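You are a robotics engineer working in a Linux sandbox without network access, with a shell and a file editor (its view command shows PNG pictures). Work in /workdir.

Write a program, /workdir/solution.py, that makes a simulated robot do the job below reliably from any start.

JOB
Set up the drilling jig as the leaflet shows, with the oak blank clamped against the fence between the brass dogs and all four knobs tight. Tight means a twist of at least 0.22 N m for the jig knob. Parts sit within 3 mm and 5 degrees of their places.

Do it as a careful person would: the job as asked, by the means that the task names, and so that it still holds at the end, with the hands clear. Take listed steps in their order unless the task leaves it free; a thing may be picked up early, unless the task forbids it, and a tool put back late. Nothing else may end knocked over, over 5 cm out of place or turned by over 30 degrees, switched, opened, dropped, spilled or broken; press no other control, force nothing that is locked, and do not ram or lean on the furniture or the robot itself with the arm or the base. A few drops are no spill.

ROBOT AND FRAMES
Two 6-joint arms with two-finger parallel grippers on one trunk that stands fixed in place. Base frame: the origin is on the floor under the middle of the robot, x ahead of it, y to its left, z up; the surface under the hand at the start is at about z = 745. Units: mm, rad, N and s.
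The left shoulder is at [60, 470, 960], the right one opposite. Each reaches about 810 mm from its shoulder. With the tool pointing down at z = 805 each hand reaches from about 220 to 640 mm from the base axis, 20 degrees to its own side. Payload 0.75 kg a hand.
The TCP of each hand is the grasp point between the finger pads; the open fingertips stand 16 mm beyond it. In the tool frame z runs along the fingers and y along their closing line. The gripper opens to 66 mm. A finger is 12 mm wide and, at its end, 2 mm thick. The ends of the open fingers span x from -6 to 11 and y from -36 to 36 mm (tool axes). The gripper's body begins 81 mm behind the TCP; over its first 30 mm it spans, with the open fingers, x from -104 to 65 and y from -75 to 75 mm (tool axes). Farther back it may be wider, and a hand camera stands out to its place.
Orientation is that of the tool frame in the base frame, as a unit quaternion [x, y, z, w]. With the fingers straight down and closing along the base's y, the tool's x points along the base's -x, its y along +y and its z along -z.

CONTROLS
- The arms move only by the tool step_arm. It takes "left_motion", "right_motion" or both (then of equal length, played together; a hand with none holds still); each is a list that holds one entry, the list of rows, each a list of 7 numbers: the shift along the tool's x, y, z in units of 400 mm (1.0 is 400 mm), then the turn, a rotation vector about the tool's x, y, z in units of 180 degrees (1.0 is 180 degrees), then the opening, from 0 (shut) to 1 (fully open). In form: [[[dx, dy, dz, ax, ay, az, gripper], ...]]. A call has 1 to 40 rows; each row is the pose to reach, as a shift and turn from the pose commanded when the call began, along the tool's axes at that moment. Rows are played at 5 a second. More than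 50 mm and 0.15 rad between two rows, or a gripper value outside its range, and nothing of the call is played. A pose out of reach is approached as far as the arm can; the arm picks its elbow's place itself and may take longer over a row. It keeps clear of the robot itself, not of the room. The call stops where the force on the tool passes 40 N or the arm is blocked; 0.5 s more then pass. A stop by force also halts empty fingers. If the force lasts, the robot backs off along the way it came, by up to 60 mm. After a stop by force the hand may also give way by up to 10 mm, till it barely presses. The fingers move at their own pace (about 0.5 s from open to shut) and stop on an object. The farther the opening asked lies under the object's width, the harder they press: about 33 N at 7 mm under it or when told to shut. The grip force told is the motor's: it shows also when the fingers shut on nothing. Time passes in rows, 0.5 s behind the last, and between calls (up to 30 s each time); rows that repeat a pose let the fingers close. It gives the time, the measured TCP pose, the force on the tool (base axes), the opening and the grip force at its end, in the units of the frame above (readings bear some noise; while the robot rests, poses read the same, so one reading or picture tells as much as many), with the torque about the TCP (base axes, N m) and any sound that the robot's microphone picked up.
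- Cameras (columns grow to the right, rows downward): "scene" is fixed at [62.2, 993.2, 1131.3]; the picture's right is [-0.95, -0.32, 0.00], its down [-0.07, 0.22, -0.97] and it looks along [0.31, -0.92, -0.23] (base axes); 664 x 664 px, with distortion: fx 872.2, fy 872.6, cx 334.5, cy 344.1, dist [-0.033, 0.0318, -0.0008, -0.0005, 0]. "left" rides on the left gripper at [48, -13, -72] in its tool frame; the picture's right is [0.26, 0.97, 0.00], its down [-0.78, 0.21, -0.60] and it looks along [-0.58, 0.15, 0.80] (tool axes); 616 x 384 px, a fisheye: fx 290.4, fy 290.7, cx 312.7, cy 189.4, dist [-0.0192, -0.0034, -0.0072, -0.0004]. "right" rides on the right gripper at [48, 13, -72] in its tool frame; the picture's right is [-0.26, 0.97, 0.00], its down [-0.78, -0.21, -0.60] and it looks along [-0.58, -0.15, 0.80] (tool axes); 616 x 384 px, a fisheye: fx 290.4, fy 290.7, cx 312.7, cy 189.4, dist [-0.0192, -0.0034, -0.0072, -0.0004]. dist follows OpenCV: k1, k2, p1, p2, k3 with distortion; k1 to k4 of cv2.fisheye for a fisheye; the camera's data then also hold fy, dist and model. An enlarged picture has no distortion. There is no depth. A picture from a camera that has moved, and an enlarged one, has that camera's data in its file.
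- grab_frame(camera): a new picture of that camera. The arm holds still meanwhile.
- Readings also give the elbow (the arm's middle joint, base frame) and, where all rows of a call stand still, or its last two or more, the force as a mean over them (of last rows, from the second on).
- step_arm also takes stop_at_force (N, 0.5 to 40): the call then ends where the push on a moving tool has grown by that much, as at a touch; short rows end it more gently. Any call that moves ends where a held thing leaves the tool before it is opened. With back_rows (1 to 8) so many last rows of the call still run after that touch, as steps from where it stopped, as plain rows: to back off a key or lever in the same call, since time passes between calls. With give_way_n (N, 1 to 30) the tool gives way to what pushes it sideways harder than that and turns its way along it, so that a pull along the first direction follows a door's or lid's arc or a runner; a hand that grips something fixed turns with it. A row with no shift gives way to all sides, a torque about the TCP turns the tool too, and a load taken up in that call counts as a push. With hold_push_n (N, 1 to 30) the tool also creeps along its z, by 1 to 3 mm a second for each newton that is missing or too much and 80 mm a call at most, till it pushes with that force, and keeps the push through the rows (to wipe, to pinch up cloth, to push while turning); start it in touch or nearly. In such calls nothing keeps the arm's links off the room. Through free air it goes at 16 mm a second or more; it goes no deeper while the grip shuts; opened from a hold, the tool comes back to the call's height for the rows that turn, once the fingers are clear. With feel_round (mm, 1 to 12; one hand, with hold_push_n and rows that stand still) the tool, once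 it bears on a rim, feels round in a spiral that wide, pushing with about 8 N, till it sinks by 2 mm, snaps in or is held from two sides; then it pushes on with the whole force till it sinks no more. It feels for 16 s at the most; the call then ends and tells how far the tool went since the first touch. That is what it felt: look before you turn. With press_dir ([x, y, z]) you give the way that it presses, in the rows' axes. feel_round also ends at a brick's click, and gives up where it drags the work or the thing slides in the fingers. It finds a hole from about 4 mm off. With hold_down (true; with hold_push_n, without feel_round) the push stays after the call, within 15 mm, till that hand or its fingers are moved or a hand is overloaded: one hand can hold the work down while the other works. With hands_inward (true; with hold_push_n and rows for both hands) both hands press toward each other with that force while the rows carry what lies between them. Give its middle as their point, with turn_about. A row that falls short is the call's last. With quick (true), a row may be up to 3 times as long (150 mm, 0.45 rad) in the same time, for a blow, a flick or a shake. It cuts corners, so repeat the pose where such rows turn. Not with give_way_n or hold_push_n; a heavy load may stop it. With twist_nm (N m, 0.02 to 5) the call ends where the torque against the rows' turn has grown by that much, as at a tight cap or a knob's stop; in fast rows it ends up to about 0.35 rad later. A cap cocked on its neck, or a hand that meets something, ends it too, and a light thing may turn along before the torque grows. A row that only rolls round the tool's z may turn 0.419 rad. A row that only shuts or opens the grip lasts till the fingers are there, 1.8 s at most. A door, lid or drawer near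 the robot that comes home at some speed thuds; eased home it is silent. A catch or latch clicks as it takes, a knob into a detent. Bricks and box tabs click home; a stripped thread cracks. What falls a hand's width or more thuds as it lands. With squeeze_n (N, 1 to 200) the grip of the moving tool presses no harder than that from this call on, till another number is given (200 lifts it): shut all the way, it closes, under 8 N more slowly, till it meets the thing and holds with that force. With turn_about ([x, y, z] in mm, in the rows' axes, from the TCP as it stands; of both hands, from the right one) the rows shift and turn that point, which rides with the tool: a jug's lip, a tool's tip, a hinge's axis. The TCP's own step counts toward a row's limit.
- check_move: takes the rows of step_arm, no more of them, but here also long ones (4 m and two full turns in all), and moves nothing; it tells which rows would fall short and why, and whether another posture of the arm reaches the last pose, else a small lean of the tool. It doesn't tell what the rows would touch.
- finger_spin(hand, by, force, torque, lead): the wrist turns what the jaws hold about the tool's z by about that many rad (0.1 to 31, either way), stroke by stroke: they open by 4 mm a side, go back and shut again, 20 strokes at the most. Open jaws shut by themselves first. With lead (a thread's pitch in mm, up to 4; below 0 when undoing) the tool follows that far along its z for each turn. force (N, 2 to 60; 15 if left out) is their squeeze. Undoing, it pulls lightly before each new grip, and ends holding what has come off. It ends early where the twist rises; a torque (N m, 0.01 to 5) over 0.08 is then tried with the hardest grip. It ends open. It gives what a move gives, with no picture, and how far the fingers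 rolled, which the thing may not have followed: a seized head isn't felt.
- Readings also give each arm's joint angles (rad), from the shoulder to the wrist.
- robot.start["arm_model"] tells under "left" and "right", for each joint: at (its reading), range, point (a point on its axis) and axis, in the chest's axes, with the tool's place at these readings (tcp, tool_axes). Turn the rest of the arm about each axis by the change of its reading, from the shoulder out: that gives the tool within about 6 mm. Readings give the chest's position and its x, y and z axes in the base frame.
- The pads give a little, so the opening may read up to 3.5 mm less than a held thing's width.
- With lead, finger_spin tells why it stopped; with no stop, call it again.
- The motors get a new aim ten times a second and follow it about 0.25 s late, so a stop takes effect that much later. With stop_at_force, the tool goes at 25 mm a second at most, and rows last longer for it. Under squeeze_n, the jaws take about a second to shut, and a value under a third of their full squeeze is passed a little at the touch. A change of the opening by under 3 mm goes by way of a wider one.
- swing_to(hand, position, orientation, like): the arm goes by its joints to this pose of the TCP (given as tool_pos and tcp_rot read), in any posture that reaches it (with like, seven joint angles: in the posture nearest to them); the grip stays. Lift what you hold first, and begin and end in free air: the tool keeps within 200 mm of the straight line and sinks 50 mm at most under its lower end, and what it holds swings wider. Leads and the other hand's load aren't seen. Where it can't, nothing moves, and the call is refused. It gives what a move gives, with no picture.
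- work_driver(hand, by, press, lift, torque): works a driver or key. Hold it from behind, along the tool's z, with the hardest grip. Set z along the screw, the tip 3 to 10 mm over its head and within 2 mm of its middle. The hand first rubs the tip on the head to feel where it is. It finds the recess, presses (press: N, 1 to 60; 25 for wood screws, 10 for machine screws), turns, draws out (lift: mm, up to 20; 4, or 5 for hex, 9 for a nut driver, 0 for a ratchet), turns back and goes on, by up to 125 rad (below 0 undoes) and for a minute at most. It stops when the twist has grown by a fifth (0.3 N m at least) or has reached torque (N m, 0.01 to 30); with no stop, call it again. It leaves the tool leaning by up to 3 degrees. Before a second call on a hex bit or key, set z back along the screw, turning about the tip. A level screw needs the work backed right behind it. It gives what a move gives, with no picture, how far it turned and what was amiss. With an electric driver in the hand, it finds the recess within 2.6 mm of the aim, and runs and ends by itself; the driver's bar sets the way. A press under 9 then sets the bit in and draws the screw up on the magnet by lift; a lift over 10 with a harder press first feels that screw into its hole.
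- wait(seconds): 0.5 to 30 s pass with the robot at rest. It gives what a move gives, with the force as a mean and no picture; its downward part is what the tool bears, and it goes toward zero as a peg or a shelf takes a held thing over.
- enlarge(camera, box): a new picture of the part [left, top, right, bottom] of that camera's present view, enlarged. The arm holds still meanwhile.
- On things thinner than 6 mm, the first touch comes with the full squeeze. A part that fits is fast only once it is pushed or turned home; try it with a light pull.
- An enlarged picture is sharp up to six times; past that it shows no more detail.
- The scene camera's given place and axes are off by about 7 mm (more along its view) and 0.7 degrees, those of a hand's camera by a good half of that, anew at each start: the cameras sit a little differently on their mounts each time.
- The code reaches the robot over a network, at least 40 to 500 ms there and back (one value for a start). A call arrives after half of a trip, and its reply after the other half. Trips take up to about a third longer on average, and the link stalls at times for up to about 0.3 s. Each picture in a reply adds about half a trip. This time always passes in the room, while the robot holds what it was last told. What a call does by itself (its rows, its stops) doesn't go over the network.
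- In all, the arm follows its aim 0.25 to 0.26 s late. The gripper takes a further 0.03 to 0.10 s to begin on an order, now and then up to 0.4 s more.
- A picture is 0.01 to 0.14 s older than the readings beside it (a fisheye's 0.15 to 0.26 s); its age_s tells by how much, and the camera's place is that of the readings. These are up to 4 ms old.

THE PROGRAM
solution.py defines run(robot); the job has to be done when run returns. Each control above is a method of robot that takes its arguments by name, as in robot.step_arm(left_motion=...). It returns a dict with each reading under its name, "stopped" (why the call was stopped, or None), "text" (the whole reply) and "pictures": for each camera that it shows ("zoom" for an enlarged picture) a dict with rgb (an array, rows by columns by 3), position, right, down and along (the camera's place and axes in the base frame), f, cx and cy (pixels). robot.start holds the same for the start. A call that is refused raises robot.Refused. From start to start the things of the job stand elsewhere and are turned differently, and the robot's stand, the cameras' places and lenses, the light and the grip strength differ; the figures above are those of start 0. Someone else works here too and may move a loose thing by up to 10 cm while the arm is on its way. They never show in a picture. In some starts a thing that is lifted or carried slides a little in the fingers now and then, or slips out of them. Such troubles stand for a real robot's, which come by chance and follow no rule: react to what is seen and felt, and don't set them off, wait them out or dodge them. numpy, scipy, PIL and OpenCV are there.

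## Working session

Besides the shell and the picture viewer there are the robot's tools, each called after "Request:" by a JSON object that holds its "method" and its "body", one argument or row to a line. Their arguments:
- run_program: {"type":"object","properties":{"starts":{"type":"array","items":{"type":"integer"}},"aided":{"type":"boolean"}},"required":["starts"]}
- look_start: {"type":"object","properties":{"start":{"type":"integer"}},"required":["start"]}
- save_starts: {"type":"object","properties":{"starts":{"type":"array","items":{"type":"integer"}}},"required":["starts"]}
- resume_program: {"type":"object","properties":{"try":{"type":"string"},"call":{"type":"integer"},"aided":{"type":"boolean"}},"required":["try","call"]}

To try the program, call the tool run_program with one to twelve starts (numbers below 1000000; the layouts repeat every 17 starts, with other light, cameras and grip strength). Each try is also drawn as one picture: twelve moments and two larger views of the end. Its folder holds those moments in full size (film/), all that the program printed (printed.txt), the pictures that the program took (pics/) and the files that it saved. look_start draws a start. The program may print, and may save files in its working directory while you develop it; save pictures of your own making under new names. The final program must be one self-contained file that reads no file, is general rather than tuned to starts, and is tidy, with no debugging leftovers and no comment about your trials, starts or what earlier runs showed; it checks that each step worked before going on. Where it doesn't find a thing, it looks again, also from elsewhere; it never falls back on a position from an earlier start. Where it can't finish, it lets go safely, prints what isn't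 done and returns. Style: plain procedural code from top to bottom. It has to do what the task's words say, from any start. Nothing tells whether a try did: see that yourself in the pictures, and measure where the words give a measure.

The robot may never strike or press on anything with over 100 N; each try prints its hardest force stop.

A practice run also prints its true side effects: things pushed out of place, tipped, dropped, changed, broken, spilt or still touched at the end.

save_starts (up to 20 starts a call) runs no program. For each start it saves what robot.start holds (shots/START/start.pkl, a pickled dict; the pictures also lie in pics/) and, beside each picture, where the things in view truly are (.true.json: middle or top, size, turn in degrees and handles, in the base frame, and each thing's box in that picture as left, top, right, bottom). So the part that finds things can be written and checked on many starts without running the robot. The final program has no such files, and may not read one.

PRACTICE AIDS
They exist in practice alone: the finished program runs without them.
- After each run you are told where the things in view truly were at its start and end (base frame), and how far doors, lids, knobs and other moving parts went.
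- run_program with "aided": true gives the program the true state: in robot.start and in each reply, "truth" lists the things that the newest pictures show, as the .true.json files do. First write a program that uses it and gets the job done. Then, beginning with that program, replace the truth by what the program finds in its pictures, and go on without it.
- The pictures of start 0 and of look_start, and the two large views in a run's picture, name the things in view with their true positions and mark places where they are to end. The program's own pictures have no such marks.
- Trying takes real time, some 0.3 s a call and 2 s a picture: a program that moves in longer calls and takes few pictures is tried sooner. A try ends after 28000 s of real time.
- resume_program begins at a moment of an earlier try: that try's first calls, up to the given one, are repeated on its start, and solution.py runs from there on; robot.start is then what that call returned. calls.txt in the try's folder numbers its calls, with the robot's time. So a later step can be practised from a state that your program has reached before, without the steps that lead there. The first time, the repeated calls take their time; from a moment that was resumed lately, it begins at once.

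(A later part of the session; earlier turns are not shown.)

View /workdir/v/a.png

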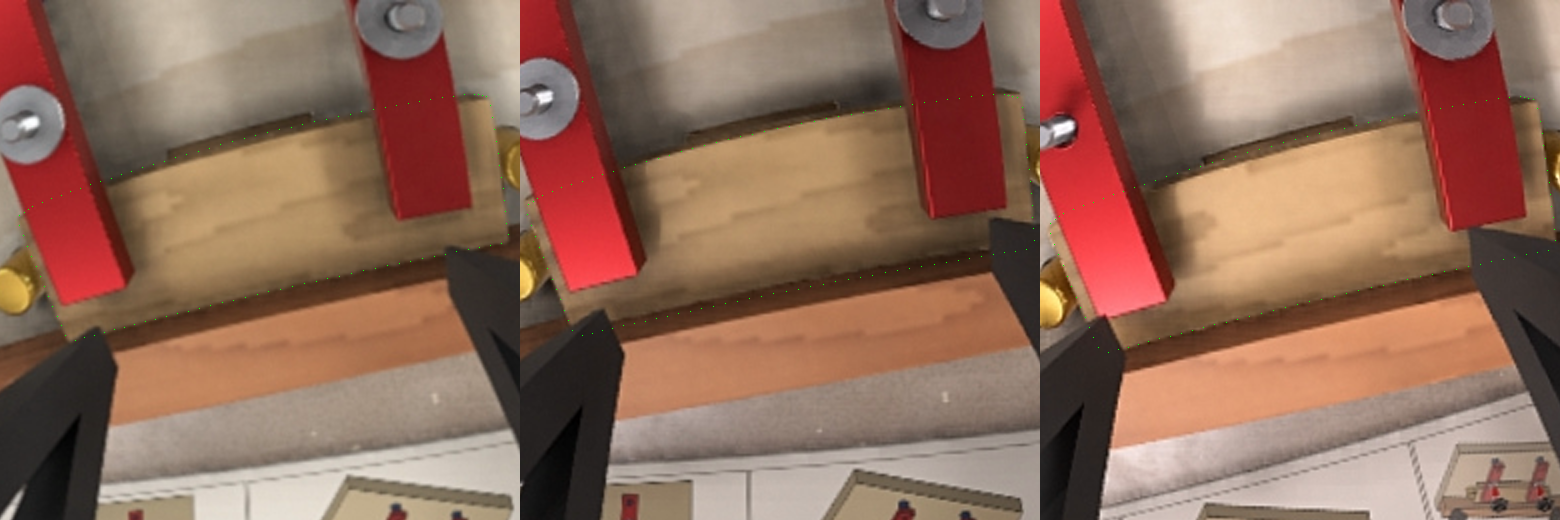

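```bash
cd /workdir; wc -l src/*.py; cat src/p1.py src/p2.py
```

```text
    53 src/devtail.py
    16 src/exphead.py
   242 src/p1.py
   339 src/p2.py
   252 src/p3.py
   187 src/p4.py
   189 src/p5.py
   412 src/p6.py
   217 src/p7.py
   222 src/p8.py
  2129 total
"""Sets up the drilling jig. Lengths are in mm and angles in rad unless a name says degrees.

The hand cameras find the plate, which also serves as the target on which both arms are
calibrated. Each part is then found, grasped, measured in the hand, put in and checked.
"""
from itertools import product

import cv2
import numpy as np
from scipy.spatial.transform import Rotation

X, Y, Z = np.eye(3)
DEG = np.pi / 180
TABLE, MAT = 745.0, 756.0

SHOULDER = {'left': np.array([60.0, 470.0, 959.9]), 'right': np.array([60.0, -470.0, 959.9])}
SIGN = {'left': np.array([-1.0, 1, 1, -1, 1, -1]), 'right': np.ones(6)}
UPPER, BEND, FORE, HAND = 305.86, 0.1957, 300.1, 199.7
JOINTS = [0, 1, 3, 4, 5, 6]
LOW = np.array([-3.05, -1.81, 0.50, -3.05, 0.15, -3.05]) + 0.03
HIGH = np.array([3.05, 1.22, 3.10, 3.05, 2.19, 3.05]) - 0.03
LENS = np.array([48.5, 0.0, -73.0])
FULL_OPENING = 66.0

WORLD = {}
ARMS = {}
PARTS = []


class GaveUp(Exception):
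    """The job cannot go on."""


# ---------------------------------------------------------------- geometry

def rot(w):
    return cv2.Rodrigues(np.asarray(w, float))[0]


def turn_of(R):
    return Rotation.from_matrix(R).as_rotvec()


def pose(p=(0, 0, 0), R=None):
    T = np.eye(4)
    T[:3, 3] = p
    if R is not None:
        T[:3, :3] = R
    return T


def spin(angle, axis=Z):
    return pose(R=rot(angle * axis))


def inv(T):
    return pose(-T[:3, :3].T @ T[:3, 3], T[:3, :3].T)


def apply(T, points):
    return np.asarray(points, float) @ T[:3, :3].T + T[:3, 3]


def twist(d):
    return pose(d[:3], rot(d[3:]))


def gap(A, B):
    """Shift and turn that take pose A to pose B, in base axes."""
    return np.r_[B[:3, 3] - A[:3, 3], turn_of(B[:3, :3] @ A[:3, :3].T)]


def shifted(T, d):
    return pose(d) @ T


def heading(T):
    return np.arctan2(T[1, 0], T[0, 0])


def length(v):
    return float(np.linalg.norm(v))


def wrap(angle, period=2 * np.pi):
    return (angle + period / 2) % period - period / 2


def hand_pose(p, yaw=0.0, tilt=0.0, roll=0.0):
    """The camera looks towards yaw; with tilt the fingers lean that way too."""
    return pose(p, rot(yaw * Z) @ rot((np.pi - tilt) * Y) @ rot(roll * X))


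# ---------------------------------------------------------------- arm model

def chain(h, q, jacobian=False):
    base = rot(q[0] * Z)
    fore = base @ rot((q[1] + q[2]) * Y)
    rolled = fore @ rot(q[3] * Z)
    R = rolled @ rot(q[4] * Y) @ rot(q[5] * Z)
    elbow = SHOULDER[h] + UPPER * base @ rot((q[1] + BEND) * Y)[:, 2]
    wrist = elbow + FORE * fore[:, 2]
    T = pose(wrist + HAND * R[:, 2], R)
    if not jacobian:
        return T
    axes = np.array([Z, base[:, 1], base[:, 1], fore[:, 2], rolled[:, 1], R[:, 2]])
    points = np.array([SHOULDER[h], SHOULDER[h], elbow, wrist, wrist, wrist])
    return T, np.vstack([np.cross(axes, T[:3, 3] - points).T, axes.T])


def about(point, d):
    return pose(point) @ twist(d) @ pose(-point)


def set_errors(h, errors):
    """Errors of an arm: six joint offsets, the place of its base and the mount of its camera."""
    ARMS[h].update(errors=errors, base=about(SHOULDER[h], errors[6:12]), mount=about(LENS, errors[12:]))


def true_pose(h, q=None):
    arm = ARMS[h]
    return arm['base'] @ chain(h, (arm['q'] if q is None else q) + arm['errors'][:6])


def joints_for(h, T, slack=0.0):
    """Joint readings at which the tool truly is at T, or None where the arm does not reach."""
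    arm = ARMS[h]
    T = inv(arm['base']) @ T
    w = T[:3, 3] - HAND * T[:3, 2] - SHOULDER[h]
    cosine = (w @ w - UPPER ** 2 - FORE ** 2) / (2 * UPPER * FORE)
    if abs(cosine) >= 1:
        return None
    fold = np.arccos(cosine)
    swing = np.arctan2(w[1], w[0])
    pitch = np.arctan2(np.hypot(w[0], w[1]), w[2]) - np.arctan2(FORE * np.sin(fold), UPPER + FORE * cosine)
    M = (rot(swing * Z) @ rot((pitch + fold) * Y)).T @ T[:3, :3]
    q = np.array([swing, pitch - BEND, fold + BEND, np.arctan2(M[1, 2], M[0, 2]),
                  np.arccos(np.clip(M[2, 2], -1, 1)), np.arctan2(M[2, 1], -M[2, 0])]) - arm['errors'][:6]
    return q if np.all(q > LOW + slack) and np.all(q < HIGH - slack) else None


# ---------------------------------------------------------------- motion

def note(reply):
    """Keep the readings; the tool's finer position sharpens the rounded joint angles."""
    weight = np.r_[[25.0] * 3, [1200.0] * 3]
    for h, arm in ARMS.items():
        q = np.array(reply[h + '_joint angles'])[JOINTS] * SIGN[h]
        read = pose(reply[h + '_tool_pos'], Rotation.from_quat(reply[h + '_tcp_rot']).as_matrix())
        T, J = chain(h, q, True)
        J = J * weight[:, None]
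        arm['q'] = q + np.linalg.solve(J.T @ J + np.eye(6) / 0.0006 ** 2, J.T @ (gap(T, read) * weight))
        arm['width'] = reply[h + '_gripper_width']
    return reply


def begin(robot):
    WORLD.clear()
    PARTS.clear()
    WORLD['robot'] = robot
    for h in SHOULDER:
        ARMS[h] = dict(command=np.array(robot.start['arm_model'][h]['at'])[JOINTS] * SIGN[h],
                       opening=FULL_OPENING, held=None, parked=False, adrift=False, sightings=[],
                       lag=np.array([[0, -15, -8, 0, 0, 0], [4, 12, 5, 2, 2, 3]]).T / 1000.0,
                       doubt=np.array([np.diag([0.003, 0.001]) ** 2] * 6))
        set_errors(h, np.zeros(18))
    note(robot.start)


def send(h, commands, openings=None, **options):
    """Play joint commands, one a row; steps too long for a row are divided."""
    arm = ARMS[h]
    openings = np.broadcast_to(arm['opening'] if openings is None else openings, len(commands))
    steps, last, before = [], arm['command'], chain(h, arm['command'])
    for q, opening in zip(commands, openings):
        after = chain(h, q)
        d = gap(before, after)
        rolls_only = np.abs(q - last)[:5].max() < 1e-9
        count = int(max(length(d[:3]) / 44, length(d[3:]) / (0.4 if rolls_only else 0.14))) + 1
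        steps += [(last + (q - last) * (k + 1) / count, opening) for k in range(count)]
        last, before = q, after
    for first in range(0, len(steps), 40):
        origin, rows = inv(chain(h, arm['command'])), []
        for q, opening in steps[first:first + 40]:
            D = origin @ chain(h, q)
            rows.append(np.r_[D[:3, 3] / 400, turn_of(D[:3, :3]) / np.pi, opening / FULL_OPENING].tolist())
        reply = note(WORLD['robot'].step_arm(**{h + '_motion': [rows]}, **options))
        arm.update(command=q, opening=float(opening))
        if reply['stopped']:
            resync(h, arm['q'] + arm['lag'][:, 0])
            break
    return reply


def learn_lag(h, way, travelled):
    """Track each joint's sag and its friction band from how far it stays behind its command."""
    arm = ARMS[h]
    surprise = arm['command'] - arm['q'] - arm['lag'][:, 0] - way * arm['lag'][:, 1]
    for j in np.flatnonzero(way):
        row = np.array([1.0, way[j]])
        loaded = j in (1, 2)
        doubt = arm['doubt'][j] + np.diag([0.0002 + (0.006 if loaded else 0.001) * travelled, 0.0001 + 0.001 * loaded * travelled]) ** 2
        gain = doubt @ row / (row @ doubt @ row + 0.003 ** 2)
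        arm['lag'][j] += gain * surprise[j]
        arm['lag'][j, 1] = np.clip(arm['lag'][j, 1], 0.0015, 0.03)
        arm['doubt'][j] = doubt - np.outer(gain, row @ doubt)


def lead(h, start, targets, pace):
    """Commands that take the joints through the targets, each leading by its friction band."""
    commands, way = [], np.zeros(6)
    for q in targets:
        way = np.where(np.abs(q - start) > 0.0005, np.sign(q - start), 0)
        d = gap(chain(h, start), chain(h, q))
        count = int(max(length(d[:3]), length(d[3:]) * 260, np.abs(q - start).max() * 130) / pace) + 1
        ahead = ARMS[h]['lag'][:, 0] + way * ARMS[h]['lag'][:, 1]
        commands += [start + (q - start) * (k + 1) / count + ahead for k in range(count)]
        start = q
    return commands, way


def drive(h, targets, pace=35.0, opening=None, free=True, rest=1):
    """Move through joint targets at about pace mm a row. Free: nothing is touched on the way."""
    start = ARMS[h]['q']
    commands, way = lead(h, start, targets, pace)
    reply = send(h, commands + commands[-1:] * rest, opening)
    if free and not reply['stopped']:
        moved = ARMS[h]['q'] - (targets[-2] if len(targets) > 1 else start)
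        learn_lag(h, way * (way * moved > 0.0004), min(1.0, length(ARMS[h]['q'] - start)))
    return reply


def resync(h, q):
    """Go to joint angles by an absolute order, after which the commanded pose is known exactly."""
    T, robot = chain(h, q), WORLD['robot']
    ARMS[h].update(command=q, adrift=False)
    try:
        note(robot.swing_to(hand=h, position=T[:3, 3].tolist(), like=np.insert(q * SIGN[h], 2, 0).tolist(),
                            orientation=Rotation.from_matrix(T[:3, :3]).as_quat().tolist()))
    except robot.Refused as refusal:
        print('  refused', refusal)  # dev
        ARMS[h]['adrift'] = True


# ---------------------------------------------------------------- shapes
# A part's frame lies in the middle of its underside, x along its length. An edge point is a
# row of: position, direction, the normals of its two faces and the way out of the part.

def edge_line(a, b, first, second, out, step):
    a, b = np.array(a, float), np.array(b, float)
    count = max(3, int(length(b - a) / step))
    points = a + (np.arange(count)[:, None] + 0.5) / count * (b - a)
    return np.hstack([points, np.tile(np.r_[(b - a) / length(b - a), first, second, out], (count, 1))])


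def edge_ring(centre, radius, face=Z, hole=False, count=20):
    angles = np.arange(count) * 2 * np.pi / count
    radial = np.c_[np.cos(angles), np.sin(angles), 0 * angles]
    faces = np.tile(face, (count, 1))
    rest = (0 * radial, -radial) if hole else (radial, radial + faces)
    return np.hstack([centre + radius * radial, np.cross(Z, radial), faces, *rest])


def edge_box(half_x, half_y, height, step):
    half, rows = np.array([half_x, half_y, height / 2]), []
    for k in range(3):
        i, j = (k + 1) % 3, (k + 2) % 3
        along = np.eye(3)[k] * (half[k] - 1)
        for first in (np.eye(3)[i], -np.eye(3)[i]):
            for second in (np.eye(3)[j], -np.eye(3)[j]):
                middle = height / 2 * Z + (first + second) * (half - 0.15)
                rows.append(edge_line(middle - along, middle + along, first, second, first + second, step))
    return np.vstack(rows)


def edge_rim(centre, half_x, half_y, step, hole):
    corners = np.array(centre) + np.array([[-1, -1, 0], [1, -1, 0], [1, 1, 0], [-1, 1, 0]]) * [half_x, half_y, 0]
    return np.vstack([edge_line(corners[k], corners[(k + 1) % 4], Z, *((0 * Z, -out) if hole else (out, out)), step)
                      for k, out in enumerate((-Y, X, Y, -X))])


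def edge_holes(places, radius, height):
    return [edge_ring(np.array([x, 0, z]), radius, face, True, 12) for x in places for z, face in ((height, Z), (0, -Z))]


def knob_outline(z, face):
    angles = np.arange(48) * np.pi / 24
    radius = 18.6 + 2.3 * np.cos(6 * angles)
    points = np.c_[radius * np.cos(angles), radius * np.sin(angles), 0 * angles + z]
    along = np.roll(points, -1, 0) - np.roll(points, 1, 0)
    along /= np.linalg.norm(along, axis=1)[:, None]
    out = np.cross(along, Z)
    return np.hstack([points, along, np.tile(face, (48, 1)), out, out])


STUDS = [(70, -120, 79), (70, 120, 79), (-22, -55, 75), (-22, 55, 75)]

# edges; rods (x, y, radius, bottom, top) whose outline depends on the view;
# solids (x, y, half length, half width or 0 if round, bottom, top); period of the part's symmetry
SHAPES = {
    'plate': dict(edges=np.vstack([edge_rim((0, 0, 30), 99.85, 149.85, 7, False), edge_rim((29, 0, 30), 25.6, 25.6, 4, True)]
                                  + [edge_ring(np.array([x, side * y, 30]), radius, Z, True)
                                     for x, y, radius in ((30, 90.2, 9.9), (-70, 55, 8.45)) for side in (-1, 1)]),
                  rods=[(x, y, 4, 33, top - 2) for x, y, top in STUDS],
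                  solids=[(0, 0, 100, 150, 0, 30)] + [(x, y, 4, 0, 30, top) for x, y, top in STUDS],
                  period=2 * np.pi),
    'strip': dict(edges=edge_box(50, 4, 8, 4), rods=[], solids=[(0, 0, 50, 4, 0, 8)], period=np.pi),
    'insert': dict(edges=edge_box(25, 25, 18, 3), rods=[], solids=[(0, 0, 25, 25, 0, 18)], period=np.pi / 2),
    'inlay': dict(edges=edge_rim((0, 0, 18), 25.6, 25.6, 3, False), rods=[], solids=[(0, 0, 25, 25, 0, 18)], period=np.pi / 2),
    'fence': dict(edges=np.vstack([edge_box(150, 14, 36, 6)] + edge_holes((-120, 120), 4.9, 36)), rods=[],
                  solids=[(0, 0, 150, 14, 0, 36)], period=np.pi),
    'blank': dict(edges=edge_box(80, 25, 18, 4), rods=[], solids=[(0, 0, 80, 25, 0, 18)], period=np.pi),
    'arm': dict(edges=np.vstack([edge_box(60, 12, 14, 4)] + edge_holes((0, -48), 5.1, 14)), rods=[],
                solids=[(0, 0, 60, 12, 0, 14)], period=2 * np.pi),
    'dog': dict(edges=np.vstack([edge_ring(39.6 * Z, 9.1, count=28), edge_ring(0.4 * Z, 9.1, -Z)]), rods=[(0, 0, 9.5, 3, 37)],
                solids=[(0, 0, 9.5, 0, 0, 40)], period=0),
    'post': dict(edges=np.vstack([edge_ring(36 * Z, 7.9), edge_ring(0.3 * Z, 7.8, -Z), edge_ring(43.6 * Z, 4.2, count=10)]),
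                 rods=[(0, 0, 8, 2, 34), (0, 0, 4.4, 37, 43)], solids=[(0, 0, 8, 0, 0, 36), (0, 0, 4.4, 0, 36, 45)], period=0),
    'washer': dict(edges=np.vstack([edge_ring(2 * Z, 12, count=32), edge_ring(0 * Z, 12, -Z, count=32)] + edge_holes((0,), 4.5, 2)),
                   rods=[], solids=[(0, 0, 12, 0, 0, 2)], period=0),
    'knob': dict(edges=np.vstack([knob_outline(21.6, Z), knob_outline(12.5, -Z), edge_ring(23 * Z, 5.8, Z, True, 24),
                                  edge_ring(23 * Z, 4.2, Z, True, 16), edge_ring(0 * Z, 10.5, -Z)]),
                 rods=[(0, 0, 10.5, 1, 9)], solids=[(0, 0, 10.5, 0, 0, 12), (0, 0, 20.5, 0, 12, 23)], period=np.pi / 3),
}

# cross-sections of a finger in the tool frame: z, least x, greatest x, inner and outer y beyond half the opening
FINGER = np.array([[16, -2.5, 7.8, 0, 2], [0, -9.5, 12, 0.5, 10], [-27, -21, 19, 3, 23],
                   [-41, -27, 28, 4, 28], [-62, -27, 28, 4, 28]], float)


def outline(kind, eye):
    """The edge points of a part that face an eye (in the part's frame), and which are on its silhouette."""
    rows = [SHAPES[kind]['edges']]
    for x, y, radius, bottom, top in SHAPES[kind]['rods']:
        towards = np.array([eye[0] - x, eye[1] - y, 0])
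        if length(towards) > radius + 1:
            for side in (-1, 1):
                out = rot(side * np.arccos(radius / length(towards)) * Z) @ towards / length(towards)
                foot = np.array([x, y, 0]) + radius * out
                rows.append(edge_line(foot + bottom * Z, foot + top * Z, towards / length(towards), 0 * Z, out, 3.0))
    rows = np.vstack(rows)
    sight = eye - rows[:, :3]
    sight /= np.linalg.norm(sight, axis=1)[:, None]
    first, second = (sight * rows[:, 6:9]).sum(1), (sight * rows[:, 9:12]).sum(1)
    rim = np.minimum(first, second) <= 0
    seen = (np.maximum(first, second) > 0) & (rim | (np.minimum(first, second) > 0.2))
    if kind == 'knob':
        at_grip = rows[:, :2] + sight[:, :2] * ((14 - rows[:, 2:3]) / np.maximum(sight[:, 2:], 0.05))
        seen &= (rows[:, 2] > 12) | (np.linalg.norm(at_grip, axis=1) > 20)
    return rows[seen], rim[seen] | (kind == 'plate')


def shadowed(points, eye, things):
    """Which points the eye cannot see behind the solids of the given (kind, pose) pairs."""
    hidden = np.zeros(len(points), bool)
    for kind, T in things:
        local = inv(T)
        origin = apply(local, eye)
        ray = apply(local, points) - origin + 1e-9
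        for x, y, half_x, half_y, bottom, top in SHAPES[kind]['solids']:
            reach = np.array([half_x, half_y or half_x]) + 0.7
            a = (np.r_[[x, y] - reach, bottom + 0.4] - origin) / ray
            b = (np.r_[[x, y] + reach, top - 0.4] - origin) / ray
            enter, leave = np.minimum(a, b).max(1), np.maximum(a, b).min(1)
            hidden |= (enter < leave) & (enter < 0.99) & (leave > 0)
    return hidden


# ---------------------------------------------------------------- pictures

def project(view, points):
    Q = apply(inv(view['camera']), points)
    radius = np.hypot(Q[..., 0], Q[..., 1]) + 1e-9
    angle = np.arctan2(radius, Q[..., 2])
    square, k = np.minimum(angle * angle, 1.5), view['dist']
    scale = angle * (1 + square * (k[0] + square * (k[1] + square * (k[2] + square * k[3])))) / radius
    return np.stack([Q[..., 0] * scale * view['f'] + view['cx'], Q[..., 1] * scale * view['fy'] + view['cy']], -1)


def sample(image, uv, outside=0):
    uv = np.asarray(uv, np.float32)
    if uv.ndim == 2:
        return sample(image, uv[None], outside)[0]
    return cv2.remap(image, uv[..., 0], uv[..., 1], cv2.INTER_LINEAR, borderValue=outside)


def aim_view(view):
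    view['tool'] = true_pose(view['hand'], view['q'])
    view['camera'] = view['tool'] @ ARMS[view['hand']]['mount'] @ ARMS[view['hand']]['lens']


def past_fingers(view):
    mask = cv2.erode((cv2.blur(view['rgb'].max(2), (5, 5)) > 6).astype(np.uint8), np.ones((9, 9), np.uint8))
    for side in (-1, 1):
        corners = [project(view, apply(view['tool'], [[x, side * (view['width'] / 2 + y), z + 0.7]
                                                     for x in (x0 - 1, x1 + 1) for y in (y0 - 0.8, y1 + 1)]))
                   for z, x0, x1, y0, y1 in FINGER]
        for pair in zip(corners, corners[1:]):
            cv2.fillConvexPoly(mask, cv2.convexHull(np.round(np.vstack(pair)).astype(np.int32)), 0)
    return mask


def make_view(h, picture):
    """A picture with its camera's calibrated pose and a mask of the pixels that show the room."""
    arm = ARMS[h]
    view = {key: picture[key] for key in ('rgb', 'f', 'fy', 'cx', 'cy', 'dist')}
    axes = Rotation.from_matrix(np.array([picture['right'], picture['down'], picture['along']]).T).as_matrix()
    T, J = chain(h, arm['q'], True)
    lens = arm.setdefault('lens', inv(T) @ pose(picture['position'], axes))
    crept = gap(T, pose(picture['position'], axes) @ inv(lens))
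    arm['q'] = arm['q'] + np.linalg.solve(J, crept)
    view.update(hand=h, q=arm['q'], width=arm['width'], still=length(crept[:3]) < 1.0)
    aim_view(view)
    dark = (cv2.GaussianBlur(view['rgb'], (0, 0), 1).max(2) < 66).astype(np.uint8)
    labels = cv2.connectedComponents(cv2.morphologyEx(dark, cv2.MORPH_OPEN, np.ones((3, 3), np.uint8)))[1]
    border = np.unique(np.r_[labels[-1], labels[:, 0], labels[:, -1]])
    blocked = np.isin(labels, border[border > 0]).astype(np.uint8)
    view['clear'] = 1 - cv2.dilate(blocked, np.ones((7, 7), np.uint8))
    view['open'] = past_fingers(view)
    return view


def look(h):
    """A picture from one hand; it is taken again if the arm was still creeping."""
    for _ in range(2):
        view = make_view(h, WORLD['robot'].grab_frame(camera=h)['pictures'][h])
        if view['still']:
            break
    return view


def ramp(value, zero, one):
    return np.clip((value - zero) / (one - zero), 0, 1)


def likeness(view, kind):
    """For each pixel, from 0 to 1, how well its colour, taken relative to the mat's, suits a kind of
    thing. Where the red is overexposed, the warmth is guessed from the other two colours."""
    image = cv2.GaussianBlur(view['rgb'], (0, 0), 0.8).astype(np.float32)
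    if kind == 'plate':
        pale = image.min(2)
        return ramp(pale / np.percentile(pale[view['clear'] > 0], 88), 0.66, 0.86).astype(np.float32)
    red, green, blue = np.log(image / ARMS[view['hand']]['tint'] + 0.03).transpose(2, 0, 1)
    light, warm, yellow = (red + green + blue) / 3, red - green, green - blue
    warm = np.where(image[..., 0] > 248, np.maximum(warm, np.minimum(0.8 * yellow, 0.3)), warm)
    crimson, brass = ramp(warm - yellow, 0.35, 0.65), ramp(yellow - 0.5 * warm, 0.3, 0.5)
    oak = ramp(yellow, 0.1, 0.18) * ramp(warm, 0.08, 0.16) * ramp(warm, 0.46, 0.38) * (1 - brass)
    return {'mat': lambda: ramp(np.hypot(warm, yellow), 0.11, 0.06) * ramp(np.abs(light), 0.55, 0.4),
            'arm': lambda: crimson,
            'dog': lambda: brass,
            'post': lambda: ramp(-warm - yellow, 0.35, 0.7),
            'fence': lambda: ramp(warm, 0.26, 0.37) * (1 - crimson) * (1 - brass),
            'knob': lambda: ramp(-light, 0.35, 0.65) * ramp(np.hypot(warm - 0.08, yellow), 0.3, 0.18),
            'washer': lambda: ramp(warm - yellow, 0.04, 0.1) * ramp(np.abs(warm + yellow), 0.17, 0.09) * ramp(light, -0.6, -0.4),
            }.get(kind, lambda: oak)().astype(np.float32)


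def mask_for(view, kind):
    """Knobs and washers can look as dark as the fingers, so they go by the fingers' known shape."""
    return view['open' if kind in ('knob', 'washer') else 'clear']


def edge_offsets(image, mask, uv, normal, reach, signed):
    """How far along its normal each edge point lies from the nearest strong edge of the picture,
    whether there is one, and how much brighter its inner side is (from -1 to 1)."""
    steps = np.arange(-reach - 1.5, reach + 1.51, 0.5)
    line = uv[:, None] + steps[None, :, None] * normal[:, None]
    along = np.c_[-normal[:, 1], normal[:, 0]][:, None]
    profile = (sample(image, line - along) + sample(image, line) + sample(image, line + along)) / 3
    change = profile[:, :-4] - profile[:, 4:]
    strength = np.maximum(change, 0) * 60 if signed else np.linalg.norm(change, axis=2) / 2
    middle, steps = strength[:, 1:-1], steps[3:-3]
    peak = (middle >= strength[:, :-2]) & (middle > strength[:, 2:]) & (sample(mask, line[:, 3:-3]) > 0)
    score = peak * np.minimum(middle, 40) * np.exp(-(steps / reach) ** 2)
    best, rows = score.argmax(1), np.arange(len(uv))
    a, b, c = (strength[rows, best + k] for k in range(3))
    glare = 0 * b if signed else np.tanh(change[rows, best + 1].mean(1) / 60)
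    return steps[best] + 0.25 * (a - c) / np.minimum(a - 2 * b + c, -1e-6), (score.max(1) > 0) & (b > 5), glare


def edge_terms(kind, member, T, view, image, reach, others):
    """Offsets of the edges of a part, which sits at member in the frame T, in one view; and their derivatives
    by a twist in that frame and by glare, which widens whatever is bright. A grey image is a colour's likeness."""
    eye = view['camera'][:3, 3]
    rows, rim = outline(kind, apply(inv(T @ member), eye))
    rows = rows[rim] if image.ndim == 2 else rows
    rows = rows @ np.kron(np.eye(5), member[:3, :3].T) + np.r_[member[:3, 3], np.zeros(12)]
    points = apply(T, rows[:, :3])
    uv = project(view, points)
    mask = mask_for(view, kind)
    keep = (sample(mask, uv) > 0) & (uv.min(1) > 3) & np.all(uv < np.array(mask.shape[::-1]) - 4, 1)
    keep &= ~shadowed(points, eye, [other for other in others if other[0] != kind or kind != 'fence'])
    if not keep.any():
        return np.zeros((0, 7)), np.zeros(0), np.zeros(0, bool), len(rows)
    total, rows, points, uv = len(rows), rows[keep], points[keep], uv[keep]
    slope = np.stack([(project(view, points + 0.1 * T[:3, k]) - uv) / 0.1 for k in range(3)], 2)
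    along, out = (np.einsum('nij,nj->ni', slope, rows[:, k:k + 3]) for k in (3, 12))
    normal = np.c_[-along[:, 1], along[:, 0]] / (np.linalg.norm(along, axis=1)[:, None] + 1e-9)
    normal *= np.where((normal * out).sum(1) < 0, -1, 1)[:, None]
    pull = np.einsum('ni,nij->nj', normal, slope)
    offsets, found, glare = edge_offsets(image, mask, uv, normal, reach, image.ndim == 2)
    return np.c_[pull, np.cross(rows[:, :3], pull), glare], offsets, found, total


def fit(kind, start, views, spread, reaches, others=(), frame=None, by_colour=0, riders=()):
    """Fit a part's edges to the views. Spread: how far (mm, degrees) it may lie from the start, in
    the axes of frame (the base's by default). The first by_colour rounds use the colour's outline.
    Riders: kinds and places of parts that are fixed to it."""
    axes = start[:3, :3] if frame is None else frame[:3, :3].T @ start[:3, :3]
    root = np.diag([0, 0, 0, 0, 0, 0, 1 / 0.4])
    root[:6, :6] = np.kron(np.eye(2), axes) / (np.array(spread) * [1, 1, 1, DEG, DEG, DEG])[:, None]
    prior, T = root.T @ root, start
    images = [likeness(view, kind) for view in views] if by_colour else None
    for k, reach in enumerate(reaches):
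        if k == by_colour:
            images = [view['rgb'].astype(np.float32) for view in views]
        terms = [edge_terms(*member, T, view, image, reach, others)
                 for view, image in zip(views, images) for member in [(kind, pose()), *riders]]
        J, offsets, found = (np.concatenate([term[n] for term in terms]) for n in range(3))
        away = inv(start) @ T
        away, d = np.r_[away[:3, 3], turn_of(away[:3, :3]), 0], np.zeros(7)
        for width in (1.0, 0.5, 0.3, 0.25, 0.25):
            weight = found / (1 + ((offsets - J @ d) / (width * reach)) ** 2) ** 2 / (0.3 * reach) ** 2
            information = J.T @ (J * weight[:, None]) + prior
            d = np.linalg.solve(information, J.T @ (weight * offsets) - prior @ away)
        T = T @ twist(d[:6])
    good = int((found & (np.abs(offsets - J @ d) < 0.9)).sum())
    return dict(pose=T, good=good, match=good / max(len(found), 1), seen=len(found) / max(sum(t[3] for t in terms), 1),
                covariance=np.linalg.inv(information)[:6, :6], glare=d[6])


def from_above(views, kind, z, low, high, cell):
    """A map of the colour's likeness on the level z, averaged over the views, and how often each cell is seen."""
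    xs, ys = np.meshgrid(np.arange(low[0], high[0], cell), np.arange(low[1], high[1], cell))
    points = np.stack([xs, ys, 0 * xs + z], -1)
    total, count = np.zeros(xs.shape, np.float32), np.zeros(xs.shape, np.float32)
    for view in views:
        uv = project(view, points)
        sight = view['camera'][:3, 3] - points
        weight = sample(mask_for(view, kind), uv) * (sight[..., 2] / np.linalg.norm(sight, axis=2)) ** 4
        total += weight * sample(likeness(view, kind), uv)
        count += weight
    return total / np.maximum(count, 1e-6), count


def footprint(half_x, half_y, yaw, cell, rim):
    """A kernel that averages over a rectangle (or disc) and subtracts the mean of a rim around it."""
    size = int((np.hypot(half_x, half_y) + 1.5 * rim) / cell) + 1
    xs, ys = np.meshgrid(*[np.arange(-size, size + 1) * cell] * 2)
    u, v = xs * np.cos(yaw) + ys * np.sin(yaw), ys * np.cos(yaw) - xs * np.sin(yaw)
    beyond = np.maximum(np.abs(u) - half_x, np.abs(v) - half_y) if half_y else np.hypot(u, v) - half_x
    inside, around = (beyond < 0) & (beyond > -2 * rim), (beyond > 0.2 * rim) & (beyond < 1.2 * rim)
    return (inside / inside.sum() - 0.7 * around / around.sum()).astype(np.float32)


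def peaks(image, half_x, half_y, yaws, low, cell, rim, most, least):
    """The best places (score, x, y, yaw) for a footprint in a map."""
    scores = np.array([cv2.filter2D(image, -1, footprint(half_x, half_y, yaw, cell, rim), borderType=cv2.BORDER_CONSTANT)
                       for yaw in yaws])
    best, found = scores.max(0), []
    while len(found) < most and best.max() > least:
        row, column = np.unravel_index(best.argmax(), best.shape)
        found.append((float(best[row, column]), low[0] + column * cell, low[1] + row * cell, yaws[scores[:, row, column].argmax()]))
        cv2.circle(best, (int(column), int(row)), int(max(0.6 * half_x, 20) / cell), -1.0, -1)
    return found


def search_plate(view, others=()):
    """Find the plate anywhere in a view, also with a camera that is some degrees off."""
    low, high = (250, -650), (800, 350)
    pale, count = from_above([view], 'plate', MAT + 30, low, high, 5)
    pale = np.where(count > 0.02, pale, 0.5).astype(np.float32)
    fits = []
    for _, x, y, yaw in peaks(pale, 100, 150, np.arange(-36, 37, 6) * DEG, low, 5, 22, 4, 0.2):
        for dx, dy in ((0, 0), (15, 0), (-15, 0), (30, 0), (-30, 0), (0, 20), (0, -20)):
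            start = pose([x + dx, y + dy, MAT], rot(yaw * Z))
            fits.append(fit('plate', start, [view], (40, 40, 20, 4, 4, 8), (24, 18, 14, 10, 7, 5, 4, 3, 2, 2), others, by_colour=5))
            if fits[-1]['match'] > 0.7 and fits[-1]['good'] > 120:
                return fits[-1]
    best = max(fits, key=lambda f: f['good'], default=None)
    return best if best and best['match'] > 0.55 and best['good'] > 70 else None
```

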